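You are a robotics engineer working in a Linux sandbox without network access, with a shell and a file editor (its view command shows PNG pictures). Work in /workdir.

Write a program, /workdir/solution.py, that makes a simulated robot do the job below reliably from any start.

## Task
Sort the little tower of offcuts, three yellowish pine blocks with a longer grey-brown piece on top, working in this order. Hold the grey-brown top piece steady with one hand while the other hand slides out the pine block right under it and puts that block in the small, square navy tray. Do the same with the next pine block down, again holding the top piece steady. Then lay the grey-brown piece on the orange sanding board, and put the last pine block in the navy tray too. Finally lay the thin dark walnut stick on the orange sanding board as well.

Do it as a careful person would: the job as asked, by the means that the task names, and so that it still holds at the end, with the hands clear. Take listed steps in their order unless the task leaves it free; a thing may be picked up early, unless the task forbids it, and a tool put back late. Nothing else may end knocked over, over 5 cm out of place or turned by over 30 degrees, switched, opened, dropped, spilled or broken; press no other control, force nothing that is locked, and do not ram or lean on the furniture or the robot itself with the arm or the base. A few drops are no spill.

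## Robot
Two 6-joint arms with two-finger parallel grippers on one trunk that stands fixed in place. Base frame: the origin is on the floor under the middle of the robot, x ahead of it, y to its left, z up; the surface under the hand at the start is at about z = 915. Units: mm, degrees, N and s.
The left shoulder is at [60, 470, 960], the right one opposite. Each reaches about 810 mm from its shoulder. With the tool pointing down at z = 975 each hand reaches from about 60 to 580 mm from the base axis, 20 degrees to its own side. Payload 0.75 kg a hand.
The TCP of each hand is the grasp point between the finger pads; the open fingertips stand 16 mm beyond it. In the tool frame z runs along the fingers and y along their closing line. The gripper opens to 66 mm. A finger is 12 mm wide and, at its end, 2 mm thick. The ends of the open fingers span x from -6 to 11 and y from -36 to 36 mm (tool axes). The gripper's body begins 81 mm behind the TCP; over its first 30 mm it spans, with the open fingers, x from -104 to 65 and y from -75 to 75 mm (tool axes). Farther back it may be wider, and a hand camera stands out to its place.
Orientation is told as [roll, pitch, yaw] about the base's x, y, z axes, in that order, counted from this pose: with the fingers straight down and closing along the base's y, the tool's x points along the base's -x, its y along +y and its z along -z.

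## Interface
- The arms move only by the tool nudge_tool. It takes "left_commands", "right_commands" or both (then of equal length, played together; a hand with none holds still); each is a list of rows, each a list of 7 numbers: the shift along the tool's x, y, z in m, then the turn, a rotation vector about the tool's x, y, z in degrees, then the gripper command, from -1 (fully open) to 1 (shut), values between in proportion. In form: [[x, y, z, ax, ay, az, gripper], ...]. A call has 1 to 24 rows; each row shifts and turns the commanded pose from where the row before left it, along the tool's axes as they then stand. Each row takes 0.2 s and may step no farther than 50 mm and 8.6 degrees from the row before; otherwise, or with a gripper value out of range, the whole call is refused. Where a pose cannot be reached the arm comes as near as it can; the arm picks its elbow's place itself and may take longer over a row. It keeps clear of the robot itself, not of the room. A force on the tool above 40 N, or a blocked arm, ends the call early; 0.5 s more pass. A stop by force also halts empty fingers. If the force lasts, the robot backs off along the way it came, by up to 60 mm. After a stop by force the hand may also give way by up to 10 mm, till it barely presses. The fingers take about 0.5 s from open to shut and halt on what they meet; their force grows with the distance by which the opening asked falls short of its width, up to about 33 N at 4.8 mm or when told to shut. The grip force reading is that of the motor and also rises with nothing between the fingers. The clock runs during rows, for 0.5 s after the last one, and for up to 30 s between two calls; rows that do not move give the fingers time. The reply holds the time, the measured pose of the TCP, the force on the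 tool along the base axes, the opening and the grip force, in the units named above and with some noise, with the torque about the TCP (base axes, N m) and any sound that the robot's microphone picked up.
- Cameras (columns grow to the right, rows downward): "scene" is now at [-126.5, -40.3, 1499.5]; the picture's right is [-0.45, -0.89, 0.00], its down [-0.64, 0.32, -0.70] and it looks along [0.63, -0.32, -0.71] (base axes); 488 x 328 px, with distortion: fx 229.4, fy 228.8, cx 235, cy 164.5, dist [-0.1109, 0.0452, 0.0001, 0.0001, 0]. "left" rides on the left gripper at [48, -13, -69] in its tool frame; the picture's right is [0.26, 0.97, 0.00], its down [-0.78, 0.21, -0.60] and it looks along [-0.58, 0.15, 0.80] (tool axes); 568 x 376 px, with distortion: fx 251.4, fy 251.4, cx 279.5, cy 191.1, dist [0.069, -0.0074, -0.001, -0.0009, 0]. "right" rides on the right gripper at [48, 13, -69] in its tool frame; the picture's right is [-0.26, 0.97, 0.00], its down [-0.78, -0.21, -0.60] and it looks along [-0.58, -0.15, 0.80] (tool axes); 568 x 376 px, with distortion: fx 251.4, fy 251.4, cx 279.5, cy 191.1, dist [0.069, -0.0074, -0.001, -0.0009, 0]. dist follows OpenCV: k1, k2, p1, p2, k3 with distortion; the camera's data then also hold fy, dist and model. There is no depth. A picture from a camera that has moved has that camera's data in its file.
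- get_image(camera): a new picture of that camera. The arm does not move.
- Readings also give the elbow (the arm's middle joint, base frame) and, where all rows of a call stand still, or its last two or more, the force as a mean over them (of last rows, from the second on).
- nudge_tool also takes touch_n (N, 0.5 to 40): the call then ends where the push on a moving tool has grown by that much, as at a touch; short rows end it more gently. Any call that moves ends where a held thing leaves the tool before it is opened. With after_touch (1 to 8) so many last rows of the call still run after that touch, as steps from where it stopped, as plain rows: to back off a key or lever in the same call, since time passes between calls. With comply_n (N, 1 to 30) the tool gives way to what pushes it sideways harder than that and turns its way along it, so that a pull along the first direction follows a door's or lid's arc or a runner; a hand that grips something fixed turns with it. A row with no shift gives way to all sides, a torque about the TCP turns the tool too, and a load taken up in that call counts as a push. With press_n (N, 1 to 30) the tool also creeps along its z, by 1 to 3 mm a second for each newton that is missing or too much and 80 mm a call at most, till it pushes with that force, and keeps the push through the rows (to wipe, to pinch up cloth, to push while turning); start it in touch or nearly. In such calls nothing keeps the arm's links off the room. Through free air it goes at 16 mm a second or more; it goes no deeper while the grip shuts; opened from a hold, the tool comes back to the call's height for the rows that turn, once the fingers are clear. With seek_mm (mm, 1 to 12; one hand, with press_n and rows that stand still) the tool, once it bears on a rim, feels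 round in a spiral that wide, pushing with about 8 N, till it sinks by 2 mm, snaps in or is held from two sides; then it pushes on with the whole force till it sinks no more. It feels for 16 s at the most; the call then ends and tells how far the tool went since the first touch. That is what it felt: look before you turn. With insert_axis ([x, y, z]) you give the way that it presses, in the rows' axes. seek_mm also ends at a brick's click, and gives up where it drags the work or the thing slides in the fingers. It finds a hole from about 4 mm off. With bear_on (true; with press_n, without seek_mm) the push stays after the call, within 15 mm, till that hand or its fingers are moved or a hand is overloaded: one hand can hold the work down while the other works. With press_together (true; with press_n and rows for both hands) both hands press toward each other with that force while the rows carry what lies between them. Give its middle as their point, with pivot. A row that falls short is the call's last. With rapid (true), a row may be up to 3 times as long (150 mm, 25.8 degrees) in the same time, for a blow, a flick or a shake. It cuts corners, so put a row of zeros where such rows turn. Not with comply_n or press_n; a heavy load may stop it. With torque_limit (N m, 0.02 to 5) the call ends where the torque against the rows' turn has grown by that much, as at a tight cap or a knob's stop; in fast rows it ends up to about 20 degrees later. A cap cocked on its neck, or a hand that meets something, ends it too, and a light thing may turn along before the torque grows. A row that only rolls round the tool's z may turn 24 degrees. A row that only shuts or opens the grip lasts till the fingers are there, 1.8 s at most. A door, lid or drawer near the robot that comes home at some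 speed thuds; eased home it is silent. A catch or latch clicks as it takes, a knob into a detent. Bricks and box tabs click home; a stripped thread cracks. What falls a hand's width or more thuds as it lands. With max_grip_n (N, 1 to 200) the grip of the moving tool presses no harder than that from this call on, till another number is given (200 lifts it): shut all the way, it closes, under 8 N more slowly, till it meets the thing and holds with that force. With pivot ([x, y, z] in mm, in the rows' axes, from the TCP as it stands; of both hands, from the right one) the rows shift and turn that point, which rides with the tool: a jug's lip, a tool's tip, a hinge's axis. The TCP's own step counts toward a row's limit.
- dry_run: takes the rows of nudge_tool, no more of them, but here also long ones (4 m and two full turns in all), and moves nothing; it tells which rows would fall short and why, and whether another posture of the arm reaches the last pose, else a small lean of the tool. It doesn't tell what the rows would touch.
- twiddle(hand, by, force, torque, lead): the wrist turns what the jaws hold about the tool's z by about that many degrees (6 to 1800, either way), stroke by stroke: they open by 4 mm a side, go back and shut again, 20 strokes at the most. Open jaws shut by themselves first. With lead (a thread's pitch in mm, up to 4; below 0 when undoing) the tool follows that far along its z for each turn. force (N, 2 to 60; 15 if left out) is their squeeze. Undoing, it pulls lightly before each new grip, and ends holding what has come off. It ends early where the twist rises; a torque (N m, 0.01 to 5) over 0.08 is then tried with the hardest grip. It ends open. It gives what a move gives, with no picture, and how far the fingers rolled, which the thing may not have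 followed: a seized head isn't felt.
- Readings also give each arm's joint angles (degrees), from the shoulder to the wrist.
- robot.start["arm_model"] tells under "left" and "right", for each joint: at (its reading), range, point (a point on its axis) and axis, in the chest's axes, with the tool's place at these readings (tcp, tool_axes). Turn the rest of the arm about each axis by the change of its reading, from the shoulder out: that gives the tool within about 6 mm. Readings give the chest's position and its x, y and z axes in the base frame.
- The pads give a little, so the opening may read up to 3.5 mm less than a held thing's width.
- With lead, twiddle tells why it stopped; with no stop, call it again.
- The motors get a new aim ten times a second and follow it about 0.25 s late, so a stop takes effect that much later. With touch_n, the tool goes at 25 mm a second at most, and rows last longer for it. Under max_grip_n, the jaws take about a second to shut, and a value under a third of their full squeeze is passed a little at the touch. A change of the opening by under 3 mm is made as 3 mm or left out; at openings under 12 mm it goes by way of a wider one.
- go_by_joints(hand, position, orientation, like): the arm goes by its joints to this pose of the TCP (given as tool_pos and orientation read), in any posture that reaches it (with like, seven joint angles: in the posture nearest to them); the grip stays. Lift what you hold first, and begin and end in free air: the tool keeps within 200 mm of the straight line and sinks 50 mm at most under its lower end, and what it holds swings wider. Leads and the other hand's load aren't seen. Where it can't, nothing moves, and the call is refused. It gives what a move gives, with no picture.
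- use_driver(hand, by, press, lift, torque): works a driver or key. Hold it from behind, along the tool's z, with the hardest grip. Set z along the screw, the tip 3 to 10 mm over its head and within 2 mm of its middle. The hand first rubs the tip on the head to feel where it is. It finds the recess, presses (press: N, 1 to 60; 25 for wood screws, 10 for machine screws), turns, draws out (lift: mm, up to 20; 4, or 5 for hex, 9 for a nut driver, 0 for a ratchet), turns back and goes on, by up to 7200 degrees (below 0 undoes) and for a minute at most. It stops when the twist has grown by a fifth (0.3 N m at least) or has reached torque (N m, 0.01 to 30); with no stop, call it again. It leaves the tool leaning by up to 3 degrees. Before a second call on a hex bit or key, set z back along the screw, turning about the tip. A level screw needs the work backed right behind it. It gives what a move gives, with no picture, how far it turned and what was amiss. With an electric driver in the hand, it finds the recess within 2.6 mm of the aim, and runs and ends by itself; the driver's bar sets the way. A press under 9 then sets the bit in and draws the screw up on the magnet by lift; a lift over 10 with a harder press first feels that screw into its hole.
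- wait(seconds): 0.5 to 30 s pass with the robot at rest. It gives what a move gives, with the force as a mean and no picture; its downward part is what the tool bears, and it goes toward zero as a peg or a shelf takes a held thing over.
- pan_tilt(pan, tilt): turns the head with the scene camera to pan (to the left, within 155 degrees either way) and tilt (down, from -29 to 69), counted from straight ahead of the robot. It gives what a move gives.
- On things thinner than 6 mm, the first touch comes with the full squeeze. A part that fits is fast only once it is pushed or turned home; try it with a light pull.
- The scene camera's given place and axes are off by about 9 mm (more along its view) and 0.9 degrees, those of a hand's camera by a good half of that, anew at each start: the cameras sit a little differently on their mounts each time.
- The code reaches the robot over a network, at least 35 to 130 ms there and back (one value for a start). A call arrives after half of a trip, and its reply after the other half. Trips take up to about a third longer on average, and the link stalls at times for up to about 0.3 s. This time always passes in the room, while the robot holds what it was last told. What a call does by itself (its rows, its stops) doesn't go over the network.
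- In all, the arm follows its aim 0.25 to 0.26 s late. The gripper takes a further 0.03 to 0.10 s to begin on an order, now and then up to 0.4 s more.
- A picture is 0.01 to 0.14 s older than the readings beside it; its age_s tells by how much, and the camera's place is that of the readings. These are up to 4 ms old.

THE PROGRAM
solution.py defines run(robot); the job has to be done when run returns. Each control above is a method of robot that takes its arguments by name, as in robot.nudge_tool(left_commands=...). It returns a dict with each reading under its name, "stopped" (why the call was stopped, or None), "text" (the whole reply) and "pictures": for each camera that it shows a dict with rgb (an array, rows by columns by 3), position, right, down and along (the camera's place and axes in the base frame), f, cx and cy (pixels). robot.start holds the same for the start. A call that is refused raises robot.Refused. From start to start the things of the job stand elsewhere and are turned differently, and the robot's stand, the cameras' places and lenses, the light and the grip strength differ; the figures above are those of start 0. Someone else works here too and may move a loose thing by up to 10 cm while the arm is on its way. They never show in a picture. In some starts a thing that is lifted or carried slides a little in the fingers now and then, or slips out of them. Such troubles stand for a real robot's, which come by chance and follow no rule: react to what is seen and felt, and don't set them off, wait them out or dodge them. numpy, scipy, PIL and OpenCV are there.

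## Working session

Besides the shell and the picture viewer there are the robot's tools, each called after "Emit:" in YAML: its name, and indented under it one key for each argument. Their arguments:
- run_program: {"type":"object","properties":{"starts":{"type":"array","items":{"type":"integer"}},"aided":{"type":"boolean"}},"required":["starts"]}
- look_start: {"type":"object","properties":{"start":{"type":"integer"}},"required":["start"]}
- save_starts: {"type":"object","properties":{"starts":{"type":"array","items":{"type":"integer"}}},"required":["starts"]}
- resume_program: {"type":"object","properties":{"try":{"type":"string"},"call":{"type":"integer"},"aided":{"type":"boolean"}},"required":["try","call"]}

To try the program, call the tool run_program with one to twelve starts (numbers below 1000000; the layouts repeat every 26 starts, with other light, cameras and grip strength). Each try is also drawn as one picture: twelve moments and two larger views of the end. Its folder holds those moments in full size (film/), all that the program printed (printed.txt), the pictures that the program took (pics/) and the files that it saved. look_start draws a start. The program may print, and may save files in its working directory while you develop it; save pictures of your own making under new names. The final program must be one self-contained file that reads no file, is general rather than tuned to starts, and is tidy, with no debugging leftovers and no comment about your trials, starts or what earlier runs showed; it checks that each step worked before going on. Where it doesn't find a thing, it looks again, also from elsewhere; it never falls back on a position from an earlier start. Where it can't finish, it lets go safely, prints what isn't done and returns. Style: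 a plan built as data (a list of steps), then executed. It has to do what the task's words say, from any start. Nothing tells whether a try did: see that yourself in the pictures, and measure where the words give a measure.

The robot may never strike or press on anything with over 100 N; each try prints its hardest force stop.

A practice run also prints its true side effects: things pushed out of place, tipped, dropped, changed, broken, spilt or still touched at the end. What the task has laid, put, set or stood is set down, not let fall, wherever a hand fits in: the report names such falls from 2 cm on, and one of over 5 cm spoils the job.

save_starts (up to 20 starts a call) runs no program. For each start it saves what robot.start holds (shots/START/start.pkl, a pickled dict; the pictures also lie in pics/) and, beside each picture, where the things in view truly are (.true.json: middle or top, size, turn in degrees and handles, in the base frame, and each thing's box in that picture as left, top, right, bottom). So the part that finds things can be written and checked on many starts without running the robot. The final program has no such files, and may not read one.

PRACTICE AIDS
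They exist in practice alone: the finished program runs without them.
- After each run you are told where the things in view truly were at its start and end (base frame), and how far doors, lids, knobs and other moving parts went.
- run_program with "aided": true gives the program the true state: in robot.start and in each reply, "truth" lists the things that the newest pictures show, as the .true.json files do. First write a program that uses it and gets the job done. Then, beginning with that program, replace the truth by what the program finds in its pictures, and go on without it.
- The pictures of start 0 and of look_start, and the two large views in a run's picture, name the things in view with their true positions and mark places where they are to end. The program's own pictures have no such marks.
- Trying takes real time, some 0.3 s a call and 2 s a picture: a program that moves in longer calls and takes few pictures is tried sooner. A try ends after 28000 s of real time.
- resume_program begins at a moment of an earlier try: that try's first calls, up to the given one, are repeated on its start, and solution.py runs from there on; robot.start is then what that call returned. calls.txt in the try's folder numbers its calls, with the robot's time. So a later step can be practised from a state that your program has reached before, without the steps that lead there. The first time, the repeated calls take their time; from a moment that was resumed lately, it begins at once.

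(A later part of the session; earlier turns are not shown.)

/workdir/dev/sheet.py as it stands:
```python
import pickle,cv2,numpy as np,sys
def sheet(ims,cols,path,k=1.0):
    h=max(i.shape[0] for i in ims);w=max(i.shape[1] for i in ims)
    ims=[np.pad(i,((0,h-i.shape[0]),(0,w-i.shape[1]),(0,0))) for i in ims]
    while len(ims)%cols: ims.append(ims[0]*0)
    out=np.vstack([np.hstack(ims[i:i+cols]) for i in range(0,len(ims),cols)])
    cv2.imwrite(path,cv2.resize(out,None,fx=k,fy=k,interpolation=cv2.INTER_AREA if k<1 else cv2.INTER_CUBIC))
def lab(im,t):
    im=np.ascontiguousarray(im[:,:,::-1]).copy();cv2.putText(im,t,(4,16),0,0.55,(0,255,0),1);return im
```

```bash
cd /workdir; cat dev/p5_hand.py dev/p6_world.py dev/p7_plan.py dev/ld.py
```

```text
# --------------------------------------------------------------------- hands


def find_mount(picture, side, opening):
    """Where a hand's camera really sits, from its own fingertips; and how well they were seen."""
    nominal = MOUNTS[side]
    view, points, normals = View(picture, nominal), [], []
    for finger in (-1, 1):
        for start, end, share in ((TIP_LOW, TIP_HIGH, 1), (TIP_HIGH, ROOT_HIGH, 0.45),
                                  (TIP_OUTER, ROOT_OUTER, 0.45)):
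            line, normal = view.along(*on_finger([start, start + (end - start) * share], finger, opening), 3)
            outward = view.pixels(line) - view.pixels(on_finger([4, 4, 0], finger, opening))
            points.append(line[1:-1])
            normals.append((normal * np.sign((outward * normal).sum(axis=1, keepdims=True)))[1:-1])
    points, normals = np.vstack(points), np.vstack(normals)

    def project(changes):
        return view.pixels(moved(points, changes, nominal[:3, 3]))

    shifts = np.mgrid[-15:15.1:1.25, -15:15.1:1.25, -12:12.1:4].reshape(3, -1).T
    guesses = np.c_[shifts, 0 * shifts]
    pixels, light = project(guesses), view.shade[..., 0].copy()
    contrast = sample(light, pixels + 2.5 * normals) - sample(light, pixels - 2.5 * normals)
    best = guesses[np.tanh(contrast / 3).mean(axis=1).argmax()]
    change, sits = snap(view, project, normals, best, np.array([5, 5, 5, 0.4, 0.4, 0.4]), (5, 3, 2, 2))
    return inverse(as_pose(change, nominal[:3, 3])) @ nominal, sits.mean()


@functools.lru_cache(maxsize=None)
def hand_parts(side, opening):
    """The solids of the fingers, and those of the rest of a hand, in the tool's frame."""
    return finger_shapes(opening), HAND_BODY + [Shape(apply(MOUNTS[side], CAMERA_CASE.points))]


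@functools.lru_cache(maxsize=None)
def hand_skin(side, opening):
    return [np.vstack([shape.skin(spacing) for shape in shapes])
            for shapes, spacing in zip(hand_parts(side, opening), (7, 12))]


class Hand(Arm):
    """An arm with its camera. Poses are true ones here: the pictures tell how far the readings are off."""

    SAFE_HEIGHT = BENCH + 85

    def __init__(self, link, side):
        super().__init__(link, side)
        self.mount = MOUNTS[side]
        self.shift, self.twist = np.zeros(3), np.eye(3)
        self.checked_at = None
        self.held, self.in_hand = None, None

    @property
    def here(self):
        return pose(self.read[:3, 3] + self.shift, self.twist @ self.read[:3, :3])

    def reading(self, T):
        return pose(T[:3, 3] - self.shift, self.twist.T @ T[:3, :3])

    def believe(self, T):
        self.shift, self.twist = T[:3, 3] - self.read[:3, 3], T[:3, :3] @ self.read[:3, :3].T
        self.checked_at = self.joints(self.read)

    @property
    def doubt(self):
        """The spread of its pose, which grows with the change of posture since the last look."""
        moved_by = 90 if self.checked_at is None else np.abs(self.joints(self.read) - self.checked_at).max()
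        return np.minimum(np.repeat([1.5, 0.35], 3) + moved_by * np.repeat([0.14, 0.05], 3), np.repeat([7, 3.5], 3))

    def solids(self):
        return [(shape, self.here) for shapes in hand_parts(self.side, round(self.width)) for shape in shapes]

    def view(self, near):
        """A new picture, with colours measured against the bench round `near`."""
        blockers = [(shape, self.here) for shape in hand_parts(self.side, round(self.width))[0]]
        blockers += [(self.held.shape, self.held.pose)] if self.held else []
        return View(self.link.picture(self.side), self.here @ self.mount, blockers).balance(near)

    def lowest(self, T):
        points = np.vstack(hand_skin(self.side, FULL_OPENING))
        if self.held:
            points = np.vstack([points, apply(self.in_hand, self.held.shape.points)])
        return apply(T, points)[:, 2].min()

    def raised(self, T):
        return backed(T, 0, max(0, self.SAFE_HEIGHT - self.lowest(T)))

    def move(self, T, step=15.0, free=True):
        self.line(self.reading(T), step, free)

    def arrive(self, T, within=1.0, tries=6):
        self.settle(self.reading(T), within, tries)

    def travel(self, goal):
        """Goes to `goal` by the joints, above everything on the bench."""
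        if gap(self.here, self.raised(self.here))[0] > 5:
            self.move(self.raised(self.here))
        over = self.raised(goal)
        start, end = self.joints(self.read), self.joints(self.reading(over))
        distance, angle = gap(self.here, over)
        count = int(max(distance / 22, angle / 5, np.abs(end - start).max() / 6)) + 2
        path = [self.forward(start + t * (end - start)) for t in eased(count)]
        self.follow([self.joints(shifted(self.raised(shifted(T, self.shift)), -self.shift)) for T in path])
        self.arrive(goal, 4)

    def touch_down(self, goal, beyond):
        """Lowers onto something until the hand stops following, at most `beyond` past `goal`."""
        for depth in np.r_[np.arange(2.0, -beyond, -3), -beyond]:
            self.move(backed(goal, 0, depth), 3, free=False)
            if self.here[2, 3] - goal[2, 3] - depth > 2.5:
                break
        self.relax()

    def calibrate(self, lookouts):
        """Finds the camera's true place, trying the lookouts until one shows the fingertips well."""
        self.mount, best = find_mount(self.link.picture(self.side), self.side, self.width)
        for lookout in lookouts:
            if best > 0.88:
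                break
            self.travel(lookout)
            mount, quality = find_mount(self.link.picture(self.side), self.side, self.width)
            if quality > best:
                self.mount, best = mount, quality
        if best < 0.6:
            raise Trouble(f"the {self.side} camera does not show its fingertips clearly")

# ------------------------------------------------------------ what lies where

WORK_MIDDLE, WORK_RADIUS = np.array([480.0, -80.0, BENCH]), 430
HEAD_POSES = [(-8, 45), (-28, 42), (12, 42), (-8, 35)]
PARKED = {"left": pose((230, 400, 1180), tool_axes(-20, 90)), "right": pose((200, -450, 1180), tool_axes(10, 90))}
SCENE_DOUBT, HAND_DOUBT = 16.0, 1.5
WIDE, NARROW = (12, 9, 6, 4, 3, 2.5), (5, 3.5, 2.5)
GOOD_FIT = 0.55


class World:
    """The two hands and the things of the job, kept up to date from the pictures."""

    def __init__(self, robot):
        self.link = Link(robot)
        self.left, self.right = Hand(self.link, "left"), Hand(self.link, "right")
        self.top = Thing("top pine block", "pine", (100, 30, 18))
        self.middle = Thing("middle pine block", "pine", (85, 30, 15))
        self.bottom = Thing("bottom pine block", "pine", (85, 30, 12))
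        self.grey = Thing("grey-brown piece", "grey", (130, 40, 12))
        self.stick = Thing("walnut stick", "walnut", (110, 12, 10))
        self.board = Thing("sanding board", "orange", (215, 160, 18))
        self.tray = Thing("navy tray", "navy", (133, 122, 55), TrayShape())
        self.things = [self.bottom, self.middle, self.top, self.grey, self.tray, self.board, self.stick]
        self.middle.host = self.top.host = self.grey.host = self.bottom
        self.scene_shift = np.zeros(3)
        self.head = None

    def other(self, hand):
        return self.right if hand is self.left else self.left

    def pile(self, thing):
        """A thing and all that stand together with it, from the lowest up."""
        base = thing.host or thing
        return [base] + sorted((t for t in self.things if t.host is base),
                               key=lambda t: 0 if t.pose is None else t.place[2])

    def layout(self, thing):
        """The poses of a thing's pile as it would stand over the origin."""
        pile = self.pile(thing)
        if pile[0].pose is None:
            heights = np.array([t.size[2] for t in pile])
            return {t: pose((0, 0, z)) for t, z in zip(pile, BENCH + np.cumsum(heights) - heights / 2)}
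        back = inverse(flat_pose(*pile[0].place[:2], 0, yaw_of(pile[0].pose)))
        return {t: back @ t.pose for t in pile}

    def match(self, view, thing, near, radius, pivot, camera_spread):
        """The best fit for a thing's pile anywhere within `radius` of `near`, or None."""
        layout = self.layout(thing)
        base = next(iter(layout))
        others = [t for t in self.things if t not in layout and not t.holder]
        fits = []
        for at in search(view, layout, others, near, radius)[:4]:
            if abs(wrap(yaw_of(at) - (-90 if base.pose is None else yaw_of(base.pose)))) > 90:
                at = at @ flat_pose(0, 0, 0, 180)
            guess = {t: at @ T for t, T in layout.items()}
            fit = Fit(view, pivot, camera_spread, [(list(layout), (8, 8, 0, 0, 0, 6))], others, guess)
            fits.append(fit.run((4, 3, 2, 1.5)))
        fits = [fit for fit in fits if fit.overall > GOOD_FIT and fit.merit > 0.3]
        return max(fits, key=lambda fit: fit.overall * fit.merit, default=None)

    def adopt(self, fit, doubt):
        for thing, T in fit.poses.items():
            if thing.holder:
                thing.holder.believe(T @ inverse(thing.holder.in_hand))
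            else:
                thing.rest, thing.doubt = T, doubt

    def scene_view(self, head):
        if head != self.head:
            self.link.do("pan_tilt", pan=head[0], tilt=head[1])
            self.head = head
        picture = self.link.picture("scene")
        eye = shifted(camera_pose(picture), self.scene_shift)
        return View(picture, eye, self.left.solids() + self.right.solids()).balance(WORK_MIDDLE)

    def survey(self, things):
        """Finds things with the scene camera, turning the head for those that it misses."""
        missing = list(things)
        for head in HEAD_POSES:
            view = self.scene_view(head)
            for thing in list(missing):
                fit = self.match(view, thing, WORK_MIDDLE, WORK_RADIUS, WORK_MIDDLE, np.zeros(6))
                if fit:
                    self.adopt(fit, SCENE_DOUBT)
                    missing.remove(thing)
            if not missing:
                return
        raise Trouble("cannot find the " + ", ".join(thing.name for thing in missing))

    def look(self, hand, thing, loose=None):
        """Corrects the hand's pose and the place of a thing's pile from a new picture.

        `loose` gives the spreads of those things that may have moved by themselves.
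        """
        loose = loose or {}
        view = hand.view(thing.place)
        if hand.held:
            self.look_at_held(hand, view)
        pile = [t for t in self.pile(thing) if t not in loose]
        others = [t for t in self.things if t.holder is not hand]
        doubt, before = pile[0].doubt, pile[0].place

        def fit_from(guess, spread):
            groups = [(pile, (spread, spread, 0, 0, 0, 0.4 + spread / 8))] + [([t], s) for t, s in loose.items()]
            wide = max(spread, hand.doubt[0], *map(max, loose.values())) > 4
            return Fit(view, hand.here[:3, 3], hand.doubt, groups, others, guess).run(WIDE if wide else NARROW)

        fit = fit_from(None, doubt)
        if fit.overall < 0.7:
            found = self.match(view, thing, before, 150, hand.here[:3, 3], hand.doubt)
            if found:
                fit = max(fit, fit_from(found.poses, 6), key=lambda fit: fit.overall)
        if fit.overall < GOOD_FIT:
            raise Trouble(f"the {hand.side} camera does not show the {thing.name} where it should be")
        hand.believe(fit.camera_move @ hand.here)
        self.adopt(fit, HAND_DOUBT)
        if doubt == SCENE_DOUBT and not self.scene_shift.any():
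            self.scene_shift = pile[0].place - before
            for t in self.things:
                if t.doubt == SCENE_DOUBT:
                    t.rest = shifted(t.rest, self.scene_shift)
        return fit

    def look_at_held(self, hand, view):
        """Sees how the held thing lies in the fingers now."""
        held, fingers = hand.held, view.blockers[:-1]
        view.blockers = fingers
        for spread, blurs in (((3, 1, 2, 1.5, 3, 1.5), NARROW), ((12, 1, 6, 2, 12, 3), WIDE)):
            fit = Fit(view, held.place, np.zeros(6), [([held], spread)], []).run(blurs)
            if fit.overall > 0.68:
                hand.in_hand = inverse(hand.here) @ fit.poses[held]
                break
        view.blockers = fingers + [(held.shape, held.pose)]

    def clearance(self, hand, T, opening, skip=()):
        """How near the hand at T would come to anything; the fingertips may go down to the bench."""
        fingers, body = (apply(T, points) for points in hand_skin(hand.side, round(opening)))
        least = body[:, 2].min() - BENCH
        for thing in self.things:
            if thing not in skip and np.linalg.norm(thing.place - T[:3, 3]) < 300:
                back = inverse(thing.pose)
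                reaching_in = thing is self.tray and thing.shape.within(apply(back, T[:3, 3])) > 0
                room = thing.shape.room if reaching_in else thing.shape.clearance
                least = min(least, room(apply(back, fingers)).min(), thing.shape.clearance(apply(back, body)).min())
        other = self.other(hand)
        if np.linalg.norm(other.here[:3, 3] - T[:3, 3]) < 350:
            both = apply(inverse(other.here), np.vstack([fingers[::3], body]))
            least = min(least, min(shape.clearance(both).min() for shape, _ in other.solids()) - 10)
        return least

# ------------------------------------------------- choosing grips and places

AMPLE = 8.0
RELEASE_GAP = 9


def best_of(options, worth):
    """Of (cost, option) pairs, the best figure of worth less cost, and its option. Worth ends at AMPLE."""
    best = (-np.inf, None)
    for cost, option in sorted(options, key=lambda pair: pair[0]):
        if AMPLE - cost <= best[0]:
            break
        best = max(best, (min(worth(option), AMPLE) - cost, option), key=lambda pair: pair[0])
    return best


def grip_pose(thing, turned, dip, along, low):
    """A hand's pose in a thing's frame, the fingertips `along` past its middle and `low` above its underside."""
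    axes = tool_axes(0, dip)
    return flat_pose(0, 0, 0, turned) @ pose([along, 0, low - thing.size[2] / 2] - axes @ TIP_LOW, axes)


class Planner(World):
    """Chooses poses by their worth: roughly the millimetres that they have to spare."""

    def worth(self, hand, T, opening, skip=()):
        ease = 0.8 * hand.spare(hand.reading(T)) - 3
        return ease * 10 if ease < 0 else min(ease, self.clearance(hand, T, opening, skip))

    def spots(self, hand, thing, host):
        """Where a thing could rest on a host, as (cost, (pose with x along the hand's heading, drop))."""
        on_it = [t for t in self.pile(host)[1:] if t is not thing]
        reach = host.place - hand.shoulder
        straight = np.degrees(np.arctan2(reach[1], reach[0]))
        if host is self.tray:
            floor = max([host.place[2] + TrayShape.FLOOR] + [t.corners[:, 2].max() for t in on_it])
            middle, lane, price = (on_it[-1] if on_it else host).place, 0, 0.12
            choices = itertools.product(range(-66, 67, 6), (-6, -3, 0, 3, 6), (-5, 0, 5), (0, 5, 10))
        else:
            floor = host.place[2] + host.size[2] / 2
            middle, lane, price = host.place, -35 if on_it else 28, 0.04
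            choices = itertools.product(range(-60, 61, 15), range(-45, 16, 15), range(-56, 57, 14), (0,))
        for swing, forward, side, drop in choices:
            at = flat_pose(*middle[:2], floor + thing.size[2] / 2, straight + swing) @ pose((forward, side, 0))
            yield 0.015 * abs(swing) + price * np.hypot(forward, side - lane) + 0.45 * drop, (at, drop)

    def margin(self, thing, T, host):
        """How well a thing at T would lie within its host's bounds, and apart from what else is there."""
        corners = apply(inverse(host.pose) @ T, thing.shape.points)
        if host is self.tray:
            return host.shape.within(corners).min() + 2
        apart = [t.shape.clearance(apply(inverse(t.pose) @ T, thing.shape.skin(15))).min() - 10
                 for t in self.pile(host)[1:] if t is not thing]
        return min([(host.size[:2] / 2 - np.abs(corners[:, :2])).min() - 10] + apart)

    def choose_spot(self, hand, thing, grip, host, good_enough=-np.inf):
        """The best place for a thing held by `grip`: its worth, the hand's pose at rest there, and the drop."""
        facing = flat_pose(0, 0, 0, 0 if ahead(grip)[0] > 0 else 180)
        skip = [thing] + ([host] if host is self.board else self.pile(host)[1:])
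        known = [good_enough]

        def worth(option):
            cost, at, drop = option
            at = shifted(at @ facing, (0, 0, drop))
            figure = self.margin(thing, at, host)
            if figure - cost > known[0]:
                figure = min(figure, self.worth(hand, at @ grip, thing.size[1] + RELEASE_GAP, skip))
                known[0] = max(known[0], min(figure, AMPLE) - cost)
            return figure

        options = [(cost, (cost, *spot)) for cost, spot in self.spots(hand, thing, host) if AMPLE - cost > good_enough]
        figure, option = best_of(options, worth)
        return (figure, option[1] @ facing @ grip, option[2]) if option else (figure, None, None)

    def choose_grip(self, hand, thing, host, dips, alongs, low):
        """The grip and opening that serve best both to pick a thing up and to put it on its host."""
        def pick_worth(grip):
            openings = [(0.06 * (FULL_OPENING - w), w) for w in (FULL_OPENING, thing.size[1] + 22, thing.size[1] + 13)]
            return best_of(openings, lambda w: self.worth(hand, thing.pose @ grip, w, self.pile(thing)))

        best = (-np.inf, None)
        for cost, grip in sorted(((0.05 * abs(dip - dips[0]) + 0.06 * abs(along - alongs[0]),
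                                   grip_pose(thing, turned, dip, along, low))
                                  for dip in dips for along in alongs for turned in (0, 180)), key=lambda pair: pair[0]):
            figure = pick_worth(grip)[0]
            if figure - cost > best[0]:
                figure = min(figure, self.choose_spot(hand, thing, grip, host, best[0] + cost)[0])
                best = max(best, (figure - cost, grip), key=lambda pair: pair[0])
        if best[0] < -15:
            raise Trouble(f"no grip takes the {thing.name} to the {host.name}")
        return best[1], pick_worth(best[1])[1]

    def end_grip(self, block, dips, eagerness):
        """The left hand's grip on the end of a block in the tower that best misses what is above and below.

        Returns it with the room that it has. `eagerness` is what each millimetre farther in is worth.
        """
        profile = np.vstack([np.linspace(a, b, 30) for a, b in ((KNEE, TIP_LOW), (TIP_LOW, TIP_HIGH),
                                                                (TIP_HIGH, ROOT_HIGH))]) * [1, 0, 1]
        shifts = np.mgrid[-6:40:0.7, 0:1, -10:12:0.7].reshape(3, -1).T
        neighbours = [t for t in {self.grey, *self.pile(block)} if t is not block]
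        options = []
        for dip in dips:
            grip = grip_pose(block, 0, dip, -block.size[0] / 2, 0)
            points = apply(grip, profile) + shifts[:, None]
            rooms = [-block.shape.clearance(points).min(axis=1), np.full(len(shifts), 5.0)]
            rooms += [t.shape.clearance(apply(inverse(t.pose) @ block.pose, points)).min(axis=1) for t in neighbours]
            camera = apply(block.pose @ grip @ MOUNTS["left"], CAMERA_CASE.points)[:, 2].min()
            room = np.min(rooms + [camera + shifts[:, 2] - BENCH - 3], axis=0)
            best = np.argmax(room + eagerness * shifts[:, 0])
            options.append((room[best], shifted(grip, shifts[best])))
        room, grip = max(options, key=lambda pair: pair[0])
        return grip, room
import sys,pickle,glob,os
sys.path.insert(0,'/workdir/dev')
from sheet import *
for f in sorted(glob.glob('/workdir/dev/p[0-9]*_*.py')): exec(compile(open(f).read(),f,'exec'))
np.set_printoptions(precision=1,suppress=True,linewidth=200)
def zoom(view,pts,good=None,k=3,box=None,text='',gamma=0.7):
    im=(255*(view.rgb/255.)**gamma).astype('uint8')
    if box is None:
        c=(pts.min(0)+pts.max(0))/2;box=(int(np.clip(c[0]-100,0,view.size[0]-200)),int(np.clip(c[1]-75,0,view.size[1]-150)),200,150)
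    x0,y0,w,h=box
    im=cv2.resize(im[y0:y0+h,x0:x0+w],None,fx=k,fy=k,interpolation=cv2.INTER_CUBIC)
    for i,p in enumerate(pts):
        c=(0,255,0) if good is None or good[i]>0.4 else (255,0,0)
        cv2.circle(im,(int((p[0]-x0+.5)*k),int((p[1]-y0+.5)*k)),1,c,-1)
    return lab(im,text)

def things_of(truth):
    out=[]
    for t in truth:
        c={'grey offcut':'grey','pine offcut':'pine','orange sanding board':'orange','short walnut trim':'walnut','small navy tray':'navy'}.get(t['name'])
        if c and 'size' in t:
            th=Thing(t['name'],c,t['size'] if c!='navy' else (130,120,55),shape=TrayShape() if c=='navy' else None); p=np.array(t.get('centre',t.get('top')),float); p[2]=np.mean(t.get('foot_top_z',(915,970))); th.rest=flat_pose(*p,t['yaw']); out.append(th)
    return out
def overlay(f,k=1.8,text='',box=None):
    sk,pr=f.sketch(3.5)
    if len(sk.points)<1: return zoom(f.view,np.array([[284,188]]),k=k,text=text+' none',box=box)
    px=pr(f.change[None])[0];off,st=f.view.edges(px,sk.normals,2)
    return zoom(f.view,px,(np.abs(off)<1.3)&(st>.4),k=k,text=text+' %.2f'%f.overall,box=box)
```

View /workdir/start0/pics/000_scene.png

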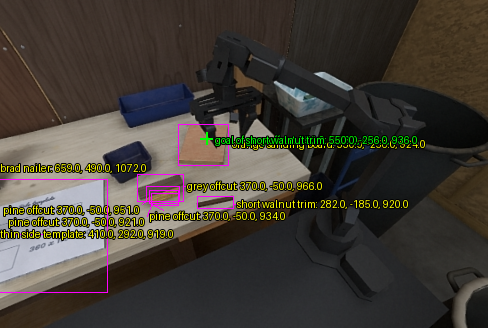

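```bash
cd /workdir; cat /tmp/g.py; cat dev/sheet.py; ls runs/009_start7 runs/009_start7/*/ | head -50; cat dev/e6.py dev/base0.py
```

```text
exec(open('/workdir/dev/ld.py').read())
import time
class Rb:
    start={s+k:v for s in('left','right') for k,v in(('_tool_pos',[0,0,0]),('_orientation',[0,0,0]),('_width',66))}
def put(w,hand,T,width):
    w.link.readings[hand.side+'_tool_pos']=T[:3,3];w.link.readings[hand.side+'_orientation']=Rotation.from_matrix(T[:3,:3]@TOOL_DOWN).as_euler('xyz',degrees=True);w.link.readings[hand.side+'_width']=width
def dip(T): return np.degrees(np.arcsin(-T[2,2]))
def hd(T): a=ahead(T);return np.degrees(np.arctan2(a[1],a[0]))
L=pickle.load(open('/workdir/dev/layouts.pkl','rb'))
for s in range(int(sys.argv[1]),int(sys.argv[2])):
    l=L[s];w=Planner(Rb());t0=time.time()
    at=shifted(l['tower'],(0,0,-966))
    for t,T in w.layout(w.top).items(): t.rest=at@T
    w.tray.rest,w.board.rest,w.stick.rest=l['tray'],l['board'],l['stick']
    put(w,w.left,PARKED['left'],66);put(w,w.right,PARKED['right'],66)
    g,o=w.choose_grip(w.right,w.grey,w.board,(50,45,55,40),(-30,),1);f=w.choose_spot(w.right,w.grey,g,w.board)
    line=f'{s:2d} grey d{dip(g):.0f} h{hd(w.grey.pose@g):.0f} o{o:.0f} w{f[0]:.1f}'
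    w.grey.rest=w.grey.pose@pose((7,0,5),turn('y',2.5));w.grey.host=None;put(w,w.right,w.grey.pose@g,40)
    for b in(w.top,w.middle):
        ng,room=w.end_grip(b,(25,28,31),0);c=w.clearance(w.left,b.pose@ng,46,w.pile(b)+[w.grey]);line+=f' | nip {room:.1f} d{dip(ng):.0f} c{c:.0f}'
        if c<8: w.tray.rest=shifted(w.tray.pose,(8-c,0,0))
        b.rest=b.pose@pose((-32,0,0));ng,room=w.end_grip(b,(50,),0.12);
        if s==0: print('deep',room,ng[:3,3])
        b.rest=flat_pose(*(at@[-56-b.size[0]/2,0,0,1])[:2],915+b.size[2]/2,-90);b.host=None
        g2,o=w.choose_grip(w.left,b,w.tray,(60,65,55,70,50,45),(0,10,20),4);f=w.choose_spot(w.left,b,g2,w.tray)
        line+=f' tray d{dip(g2):.0f} a{apply(g2,TIP_LOW)[0]:.0f} o{o:.0f} w{f[0]:.1f} h{hd(f[1]):.0f} drop{f[2]}'
        b.rest=f[1]@inverse(g2);b.host=w.tray
    f=w.choose_spot(w.right,w.grey,g,w.board);w.grey.rest=f[1]@inverse(g);w.grey.host=w.board;put(w,w.right,PARKED['right'],66)
    g2,o=w.choose_grip(w.left,w.bottom,w.tray,(60,65,55,70,50,45),(0,10,20),3);f=w.choose_spot(w.left,w.bottom,g2,w.tray);line+=f' | low d{dip(g2):.0f} o{o:.0f} w{f[0]:.1f}'
    w.bottom.rest=f[1]@inverse(g2);w.bottom.host=w.tray
    g2,o=w.choose_grip(w.right,w.stick,w.board,(60,65,55,70,50,75,45,80),(0,),2);f=w.choose_spot(w.right,w.stick,g2,w.board);line+=f' | stick d{dip(g2):.0f} o{o:.0f} w{f[0]:.1f}'
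    print(line,'%.0fs'%(time.time()-t0),flush=True)
import pickle,cv2,numpy as np,sys
def sheet(ims,cols,path,k=1.0):
    h=max(i.shape[0] for i in ims);w=max(i.shape[1] for i in ims)
    ims=[np.pad(i,((0,h-i.shape[0]),(0,w-i.shape[1]),(0,0))) for i in ims]
    while len(ims)%cols: ims.append(ims[0]*0)
    out=np.vstack([np.hstack(ims[i:i+cols]) for i in range(0,len(ims),cols)])
    cv2.imwrite(path,cv2.resize(out,None,fx=k,fy=k,interpolation=cv2.INTER_AREA if k<1 else cv2.INTER_CUBIC))
def lab(im,t):
    im=np.ascontiguousarray(im[:,:,::-1]).copy();cv2.putText(im,t,(4,16),0,0.55,(0,255,0),1);return im
runs/009_start7:
calls.txt
film
film.png
log.txt
pics
printed.txt
solution.py

runs/009_start7/film/:
00_0s.png
01_11s.png
02_28s.png
03_41s.png
04_52s.png
05_66s.png
06_83s.png
07_94s.png
08_109s.png
09_124s.png
10_146s.png
11_162s.png

runs/009_start7/pics/:
000_left.json
000_left.png
000_right.json
000_right.png
000_scene.json
000_scene.png
np.set_printoptions(precision=2,suppress=True,linewidth=200,floatmode='fixed',sign=' ')
def run(robot):
    f=open('log.txt','w')
    for side,m in(('left',1),('right',-1)):
        a=Arm(robot,side)
        print(side,robot.start[side+'_tool_pos'],robot.start[side+'_orientation'],file=f)
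        r=robot.go_by_joints(hand=side,position=[230,400*m,1180],orientation=[0,0,0]); a.take(r)
        print('  gbj',r[side+'_tool_pos'],r[side+'_orientation'],r['time'],r[side+'_contact_force'],file=f)
        a.aim=pose([230,400*m,1180],tool_axes(0,90))
        for c,h,d in(([250,330,1100],-30,85),([370,200,1030],-90,26),([400,150,1030],-60,65),([500,110,1040],-40,60),([570,60,1040],-40,50)):
            q0=a.joints(pose(np.array(c)*[1,m,1],tool_axes(h*m,d))); qs=a.joints(a.aim)
            a.send([a.forward(qs+(q0-qs)*t) for t in np.linspace(0,1,20)[1:]])
            D=np.array([1,1.6,-1.6,1.5,1.5,1.5]);E={1:[],-1:[]};u0=0
            for u in(1,-1,1.2,-1.2,.9,-.9):
                a.send([a.forward(q0+(u0+(u-u0)*t)*D) for t in(.3,.6,.8,.95,1)],1);u0=u
                E[int(np.sign(u))].append(q0+u*D-a.joints(a.read))
            p,n=np.mean(E[1][1:],0),np.mean(E[-1],0);T=a.forward(q0)
            print('  out %3.0f'%np.linalg.norm((T[:3, 3] - T[:3, 2] * HAND / 2 - a.shoulder)[:2]),'mid',(p+n)/2,'half',abs(p-n)/2,file=f)
        a.swing(pose([230,400*m,1180],tool_axes(0,90)))
    f.close()
import numpy as np, cv2, pickle, math
from scipy.spatial.transform import Rotation as Rot
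R0=np.diag([-1.,1.,-1.])
def rot_of(o): return Rot.from_euler('xyz',o,degrees=True).as_matrix()@R0
def tool(az,tilt,roll=0):
    a,t=np.radians(az),np.radians(tilt)
    z=np.array([np.cos(a)*np.cos(t),np.sin(a)*np.cos(t),-np.sin(t)])
    y=np.array([-np.sin(a),np.cos(a),0.])
    R=np.column_stack([np.cross(y,z),y,z])
    return R@Rot.from_euler('z',roll,degrees=True).as_matrix()
class Arm:
    def __init__(s,robot,side):
        s.r=robot; s.side=side; s.last=robot.start
        s.cp,s.cR=s.meas(); s.g=-1
    def meas(s):
        return np.array(s.last[s.side+'_tool_pos']),rot_of(s.last[s.side+'_orientation'])
    def rows(s,p,R,step=30,ang=6,hold=0):
        p=np.array(p,float)
        rv=Rot.from_matrix(s.cR.T@R).as_rotvec()
        n=int(max(1,np.ceil(np.linalg.norm(p-s.cp)/step),np.ceil(np.degrees(np.linalg.norm(rv))/ang)))
        out=[];Rk=s.cR
        for k in range(n):
            d=Rk.T@((p-s.cp)/n)/1000
            out.append([*map(float,d),*map(float,np.degrees(rv)/n),float(s.g)])
            Rk=Rk@Rot.from_rotvec(rv/n).as_matrix()
        s.cp,s.cR=p,R
        return out+[[0,0,0,0,0,0,float(s.g)]]*hold
    def go(s,p,R=None,step=30,hold=0,**kw):
        R=s.cR if R is None else R
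        rows=s.rows(p,R,step=step,hold=hold)
        for i in range(0,len(rows),24):
            s.last=s.r.nudge_tool(**{s.side+'_commands':rows[i:i+24]},**kw)
        m,M=s.meas()
        print(s.side,'t',s.last['time'],'cmd',np.round(s.cp,1),'err',np.round(m-s.cp,1),'rot',np.round(Rot.from_matrix(M@s.cR.T).as_rotvec(degrees=True),1),'F',s.last[s.side+'_contact_force'],'w',s.last[s.side+'_width'],s.last['stopped'],list(s.last.get('pictures',{})))
        return s.last
```

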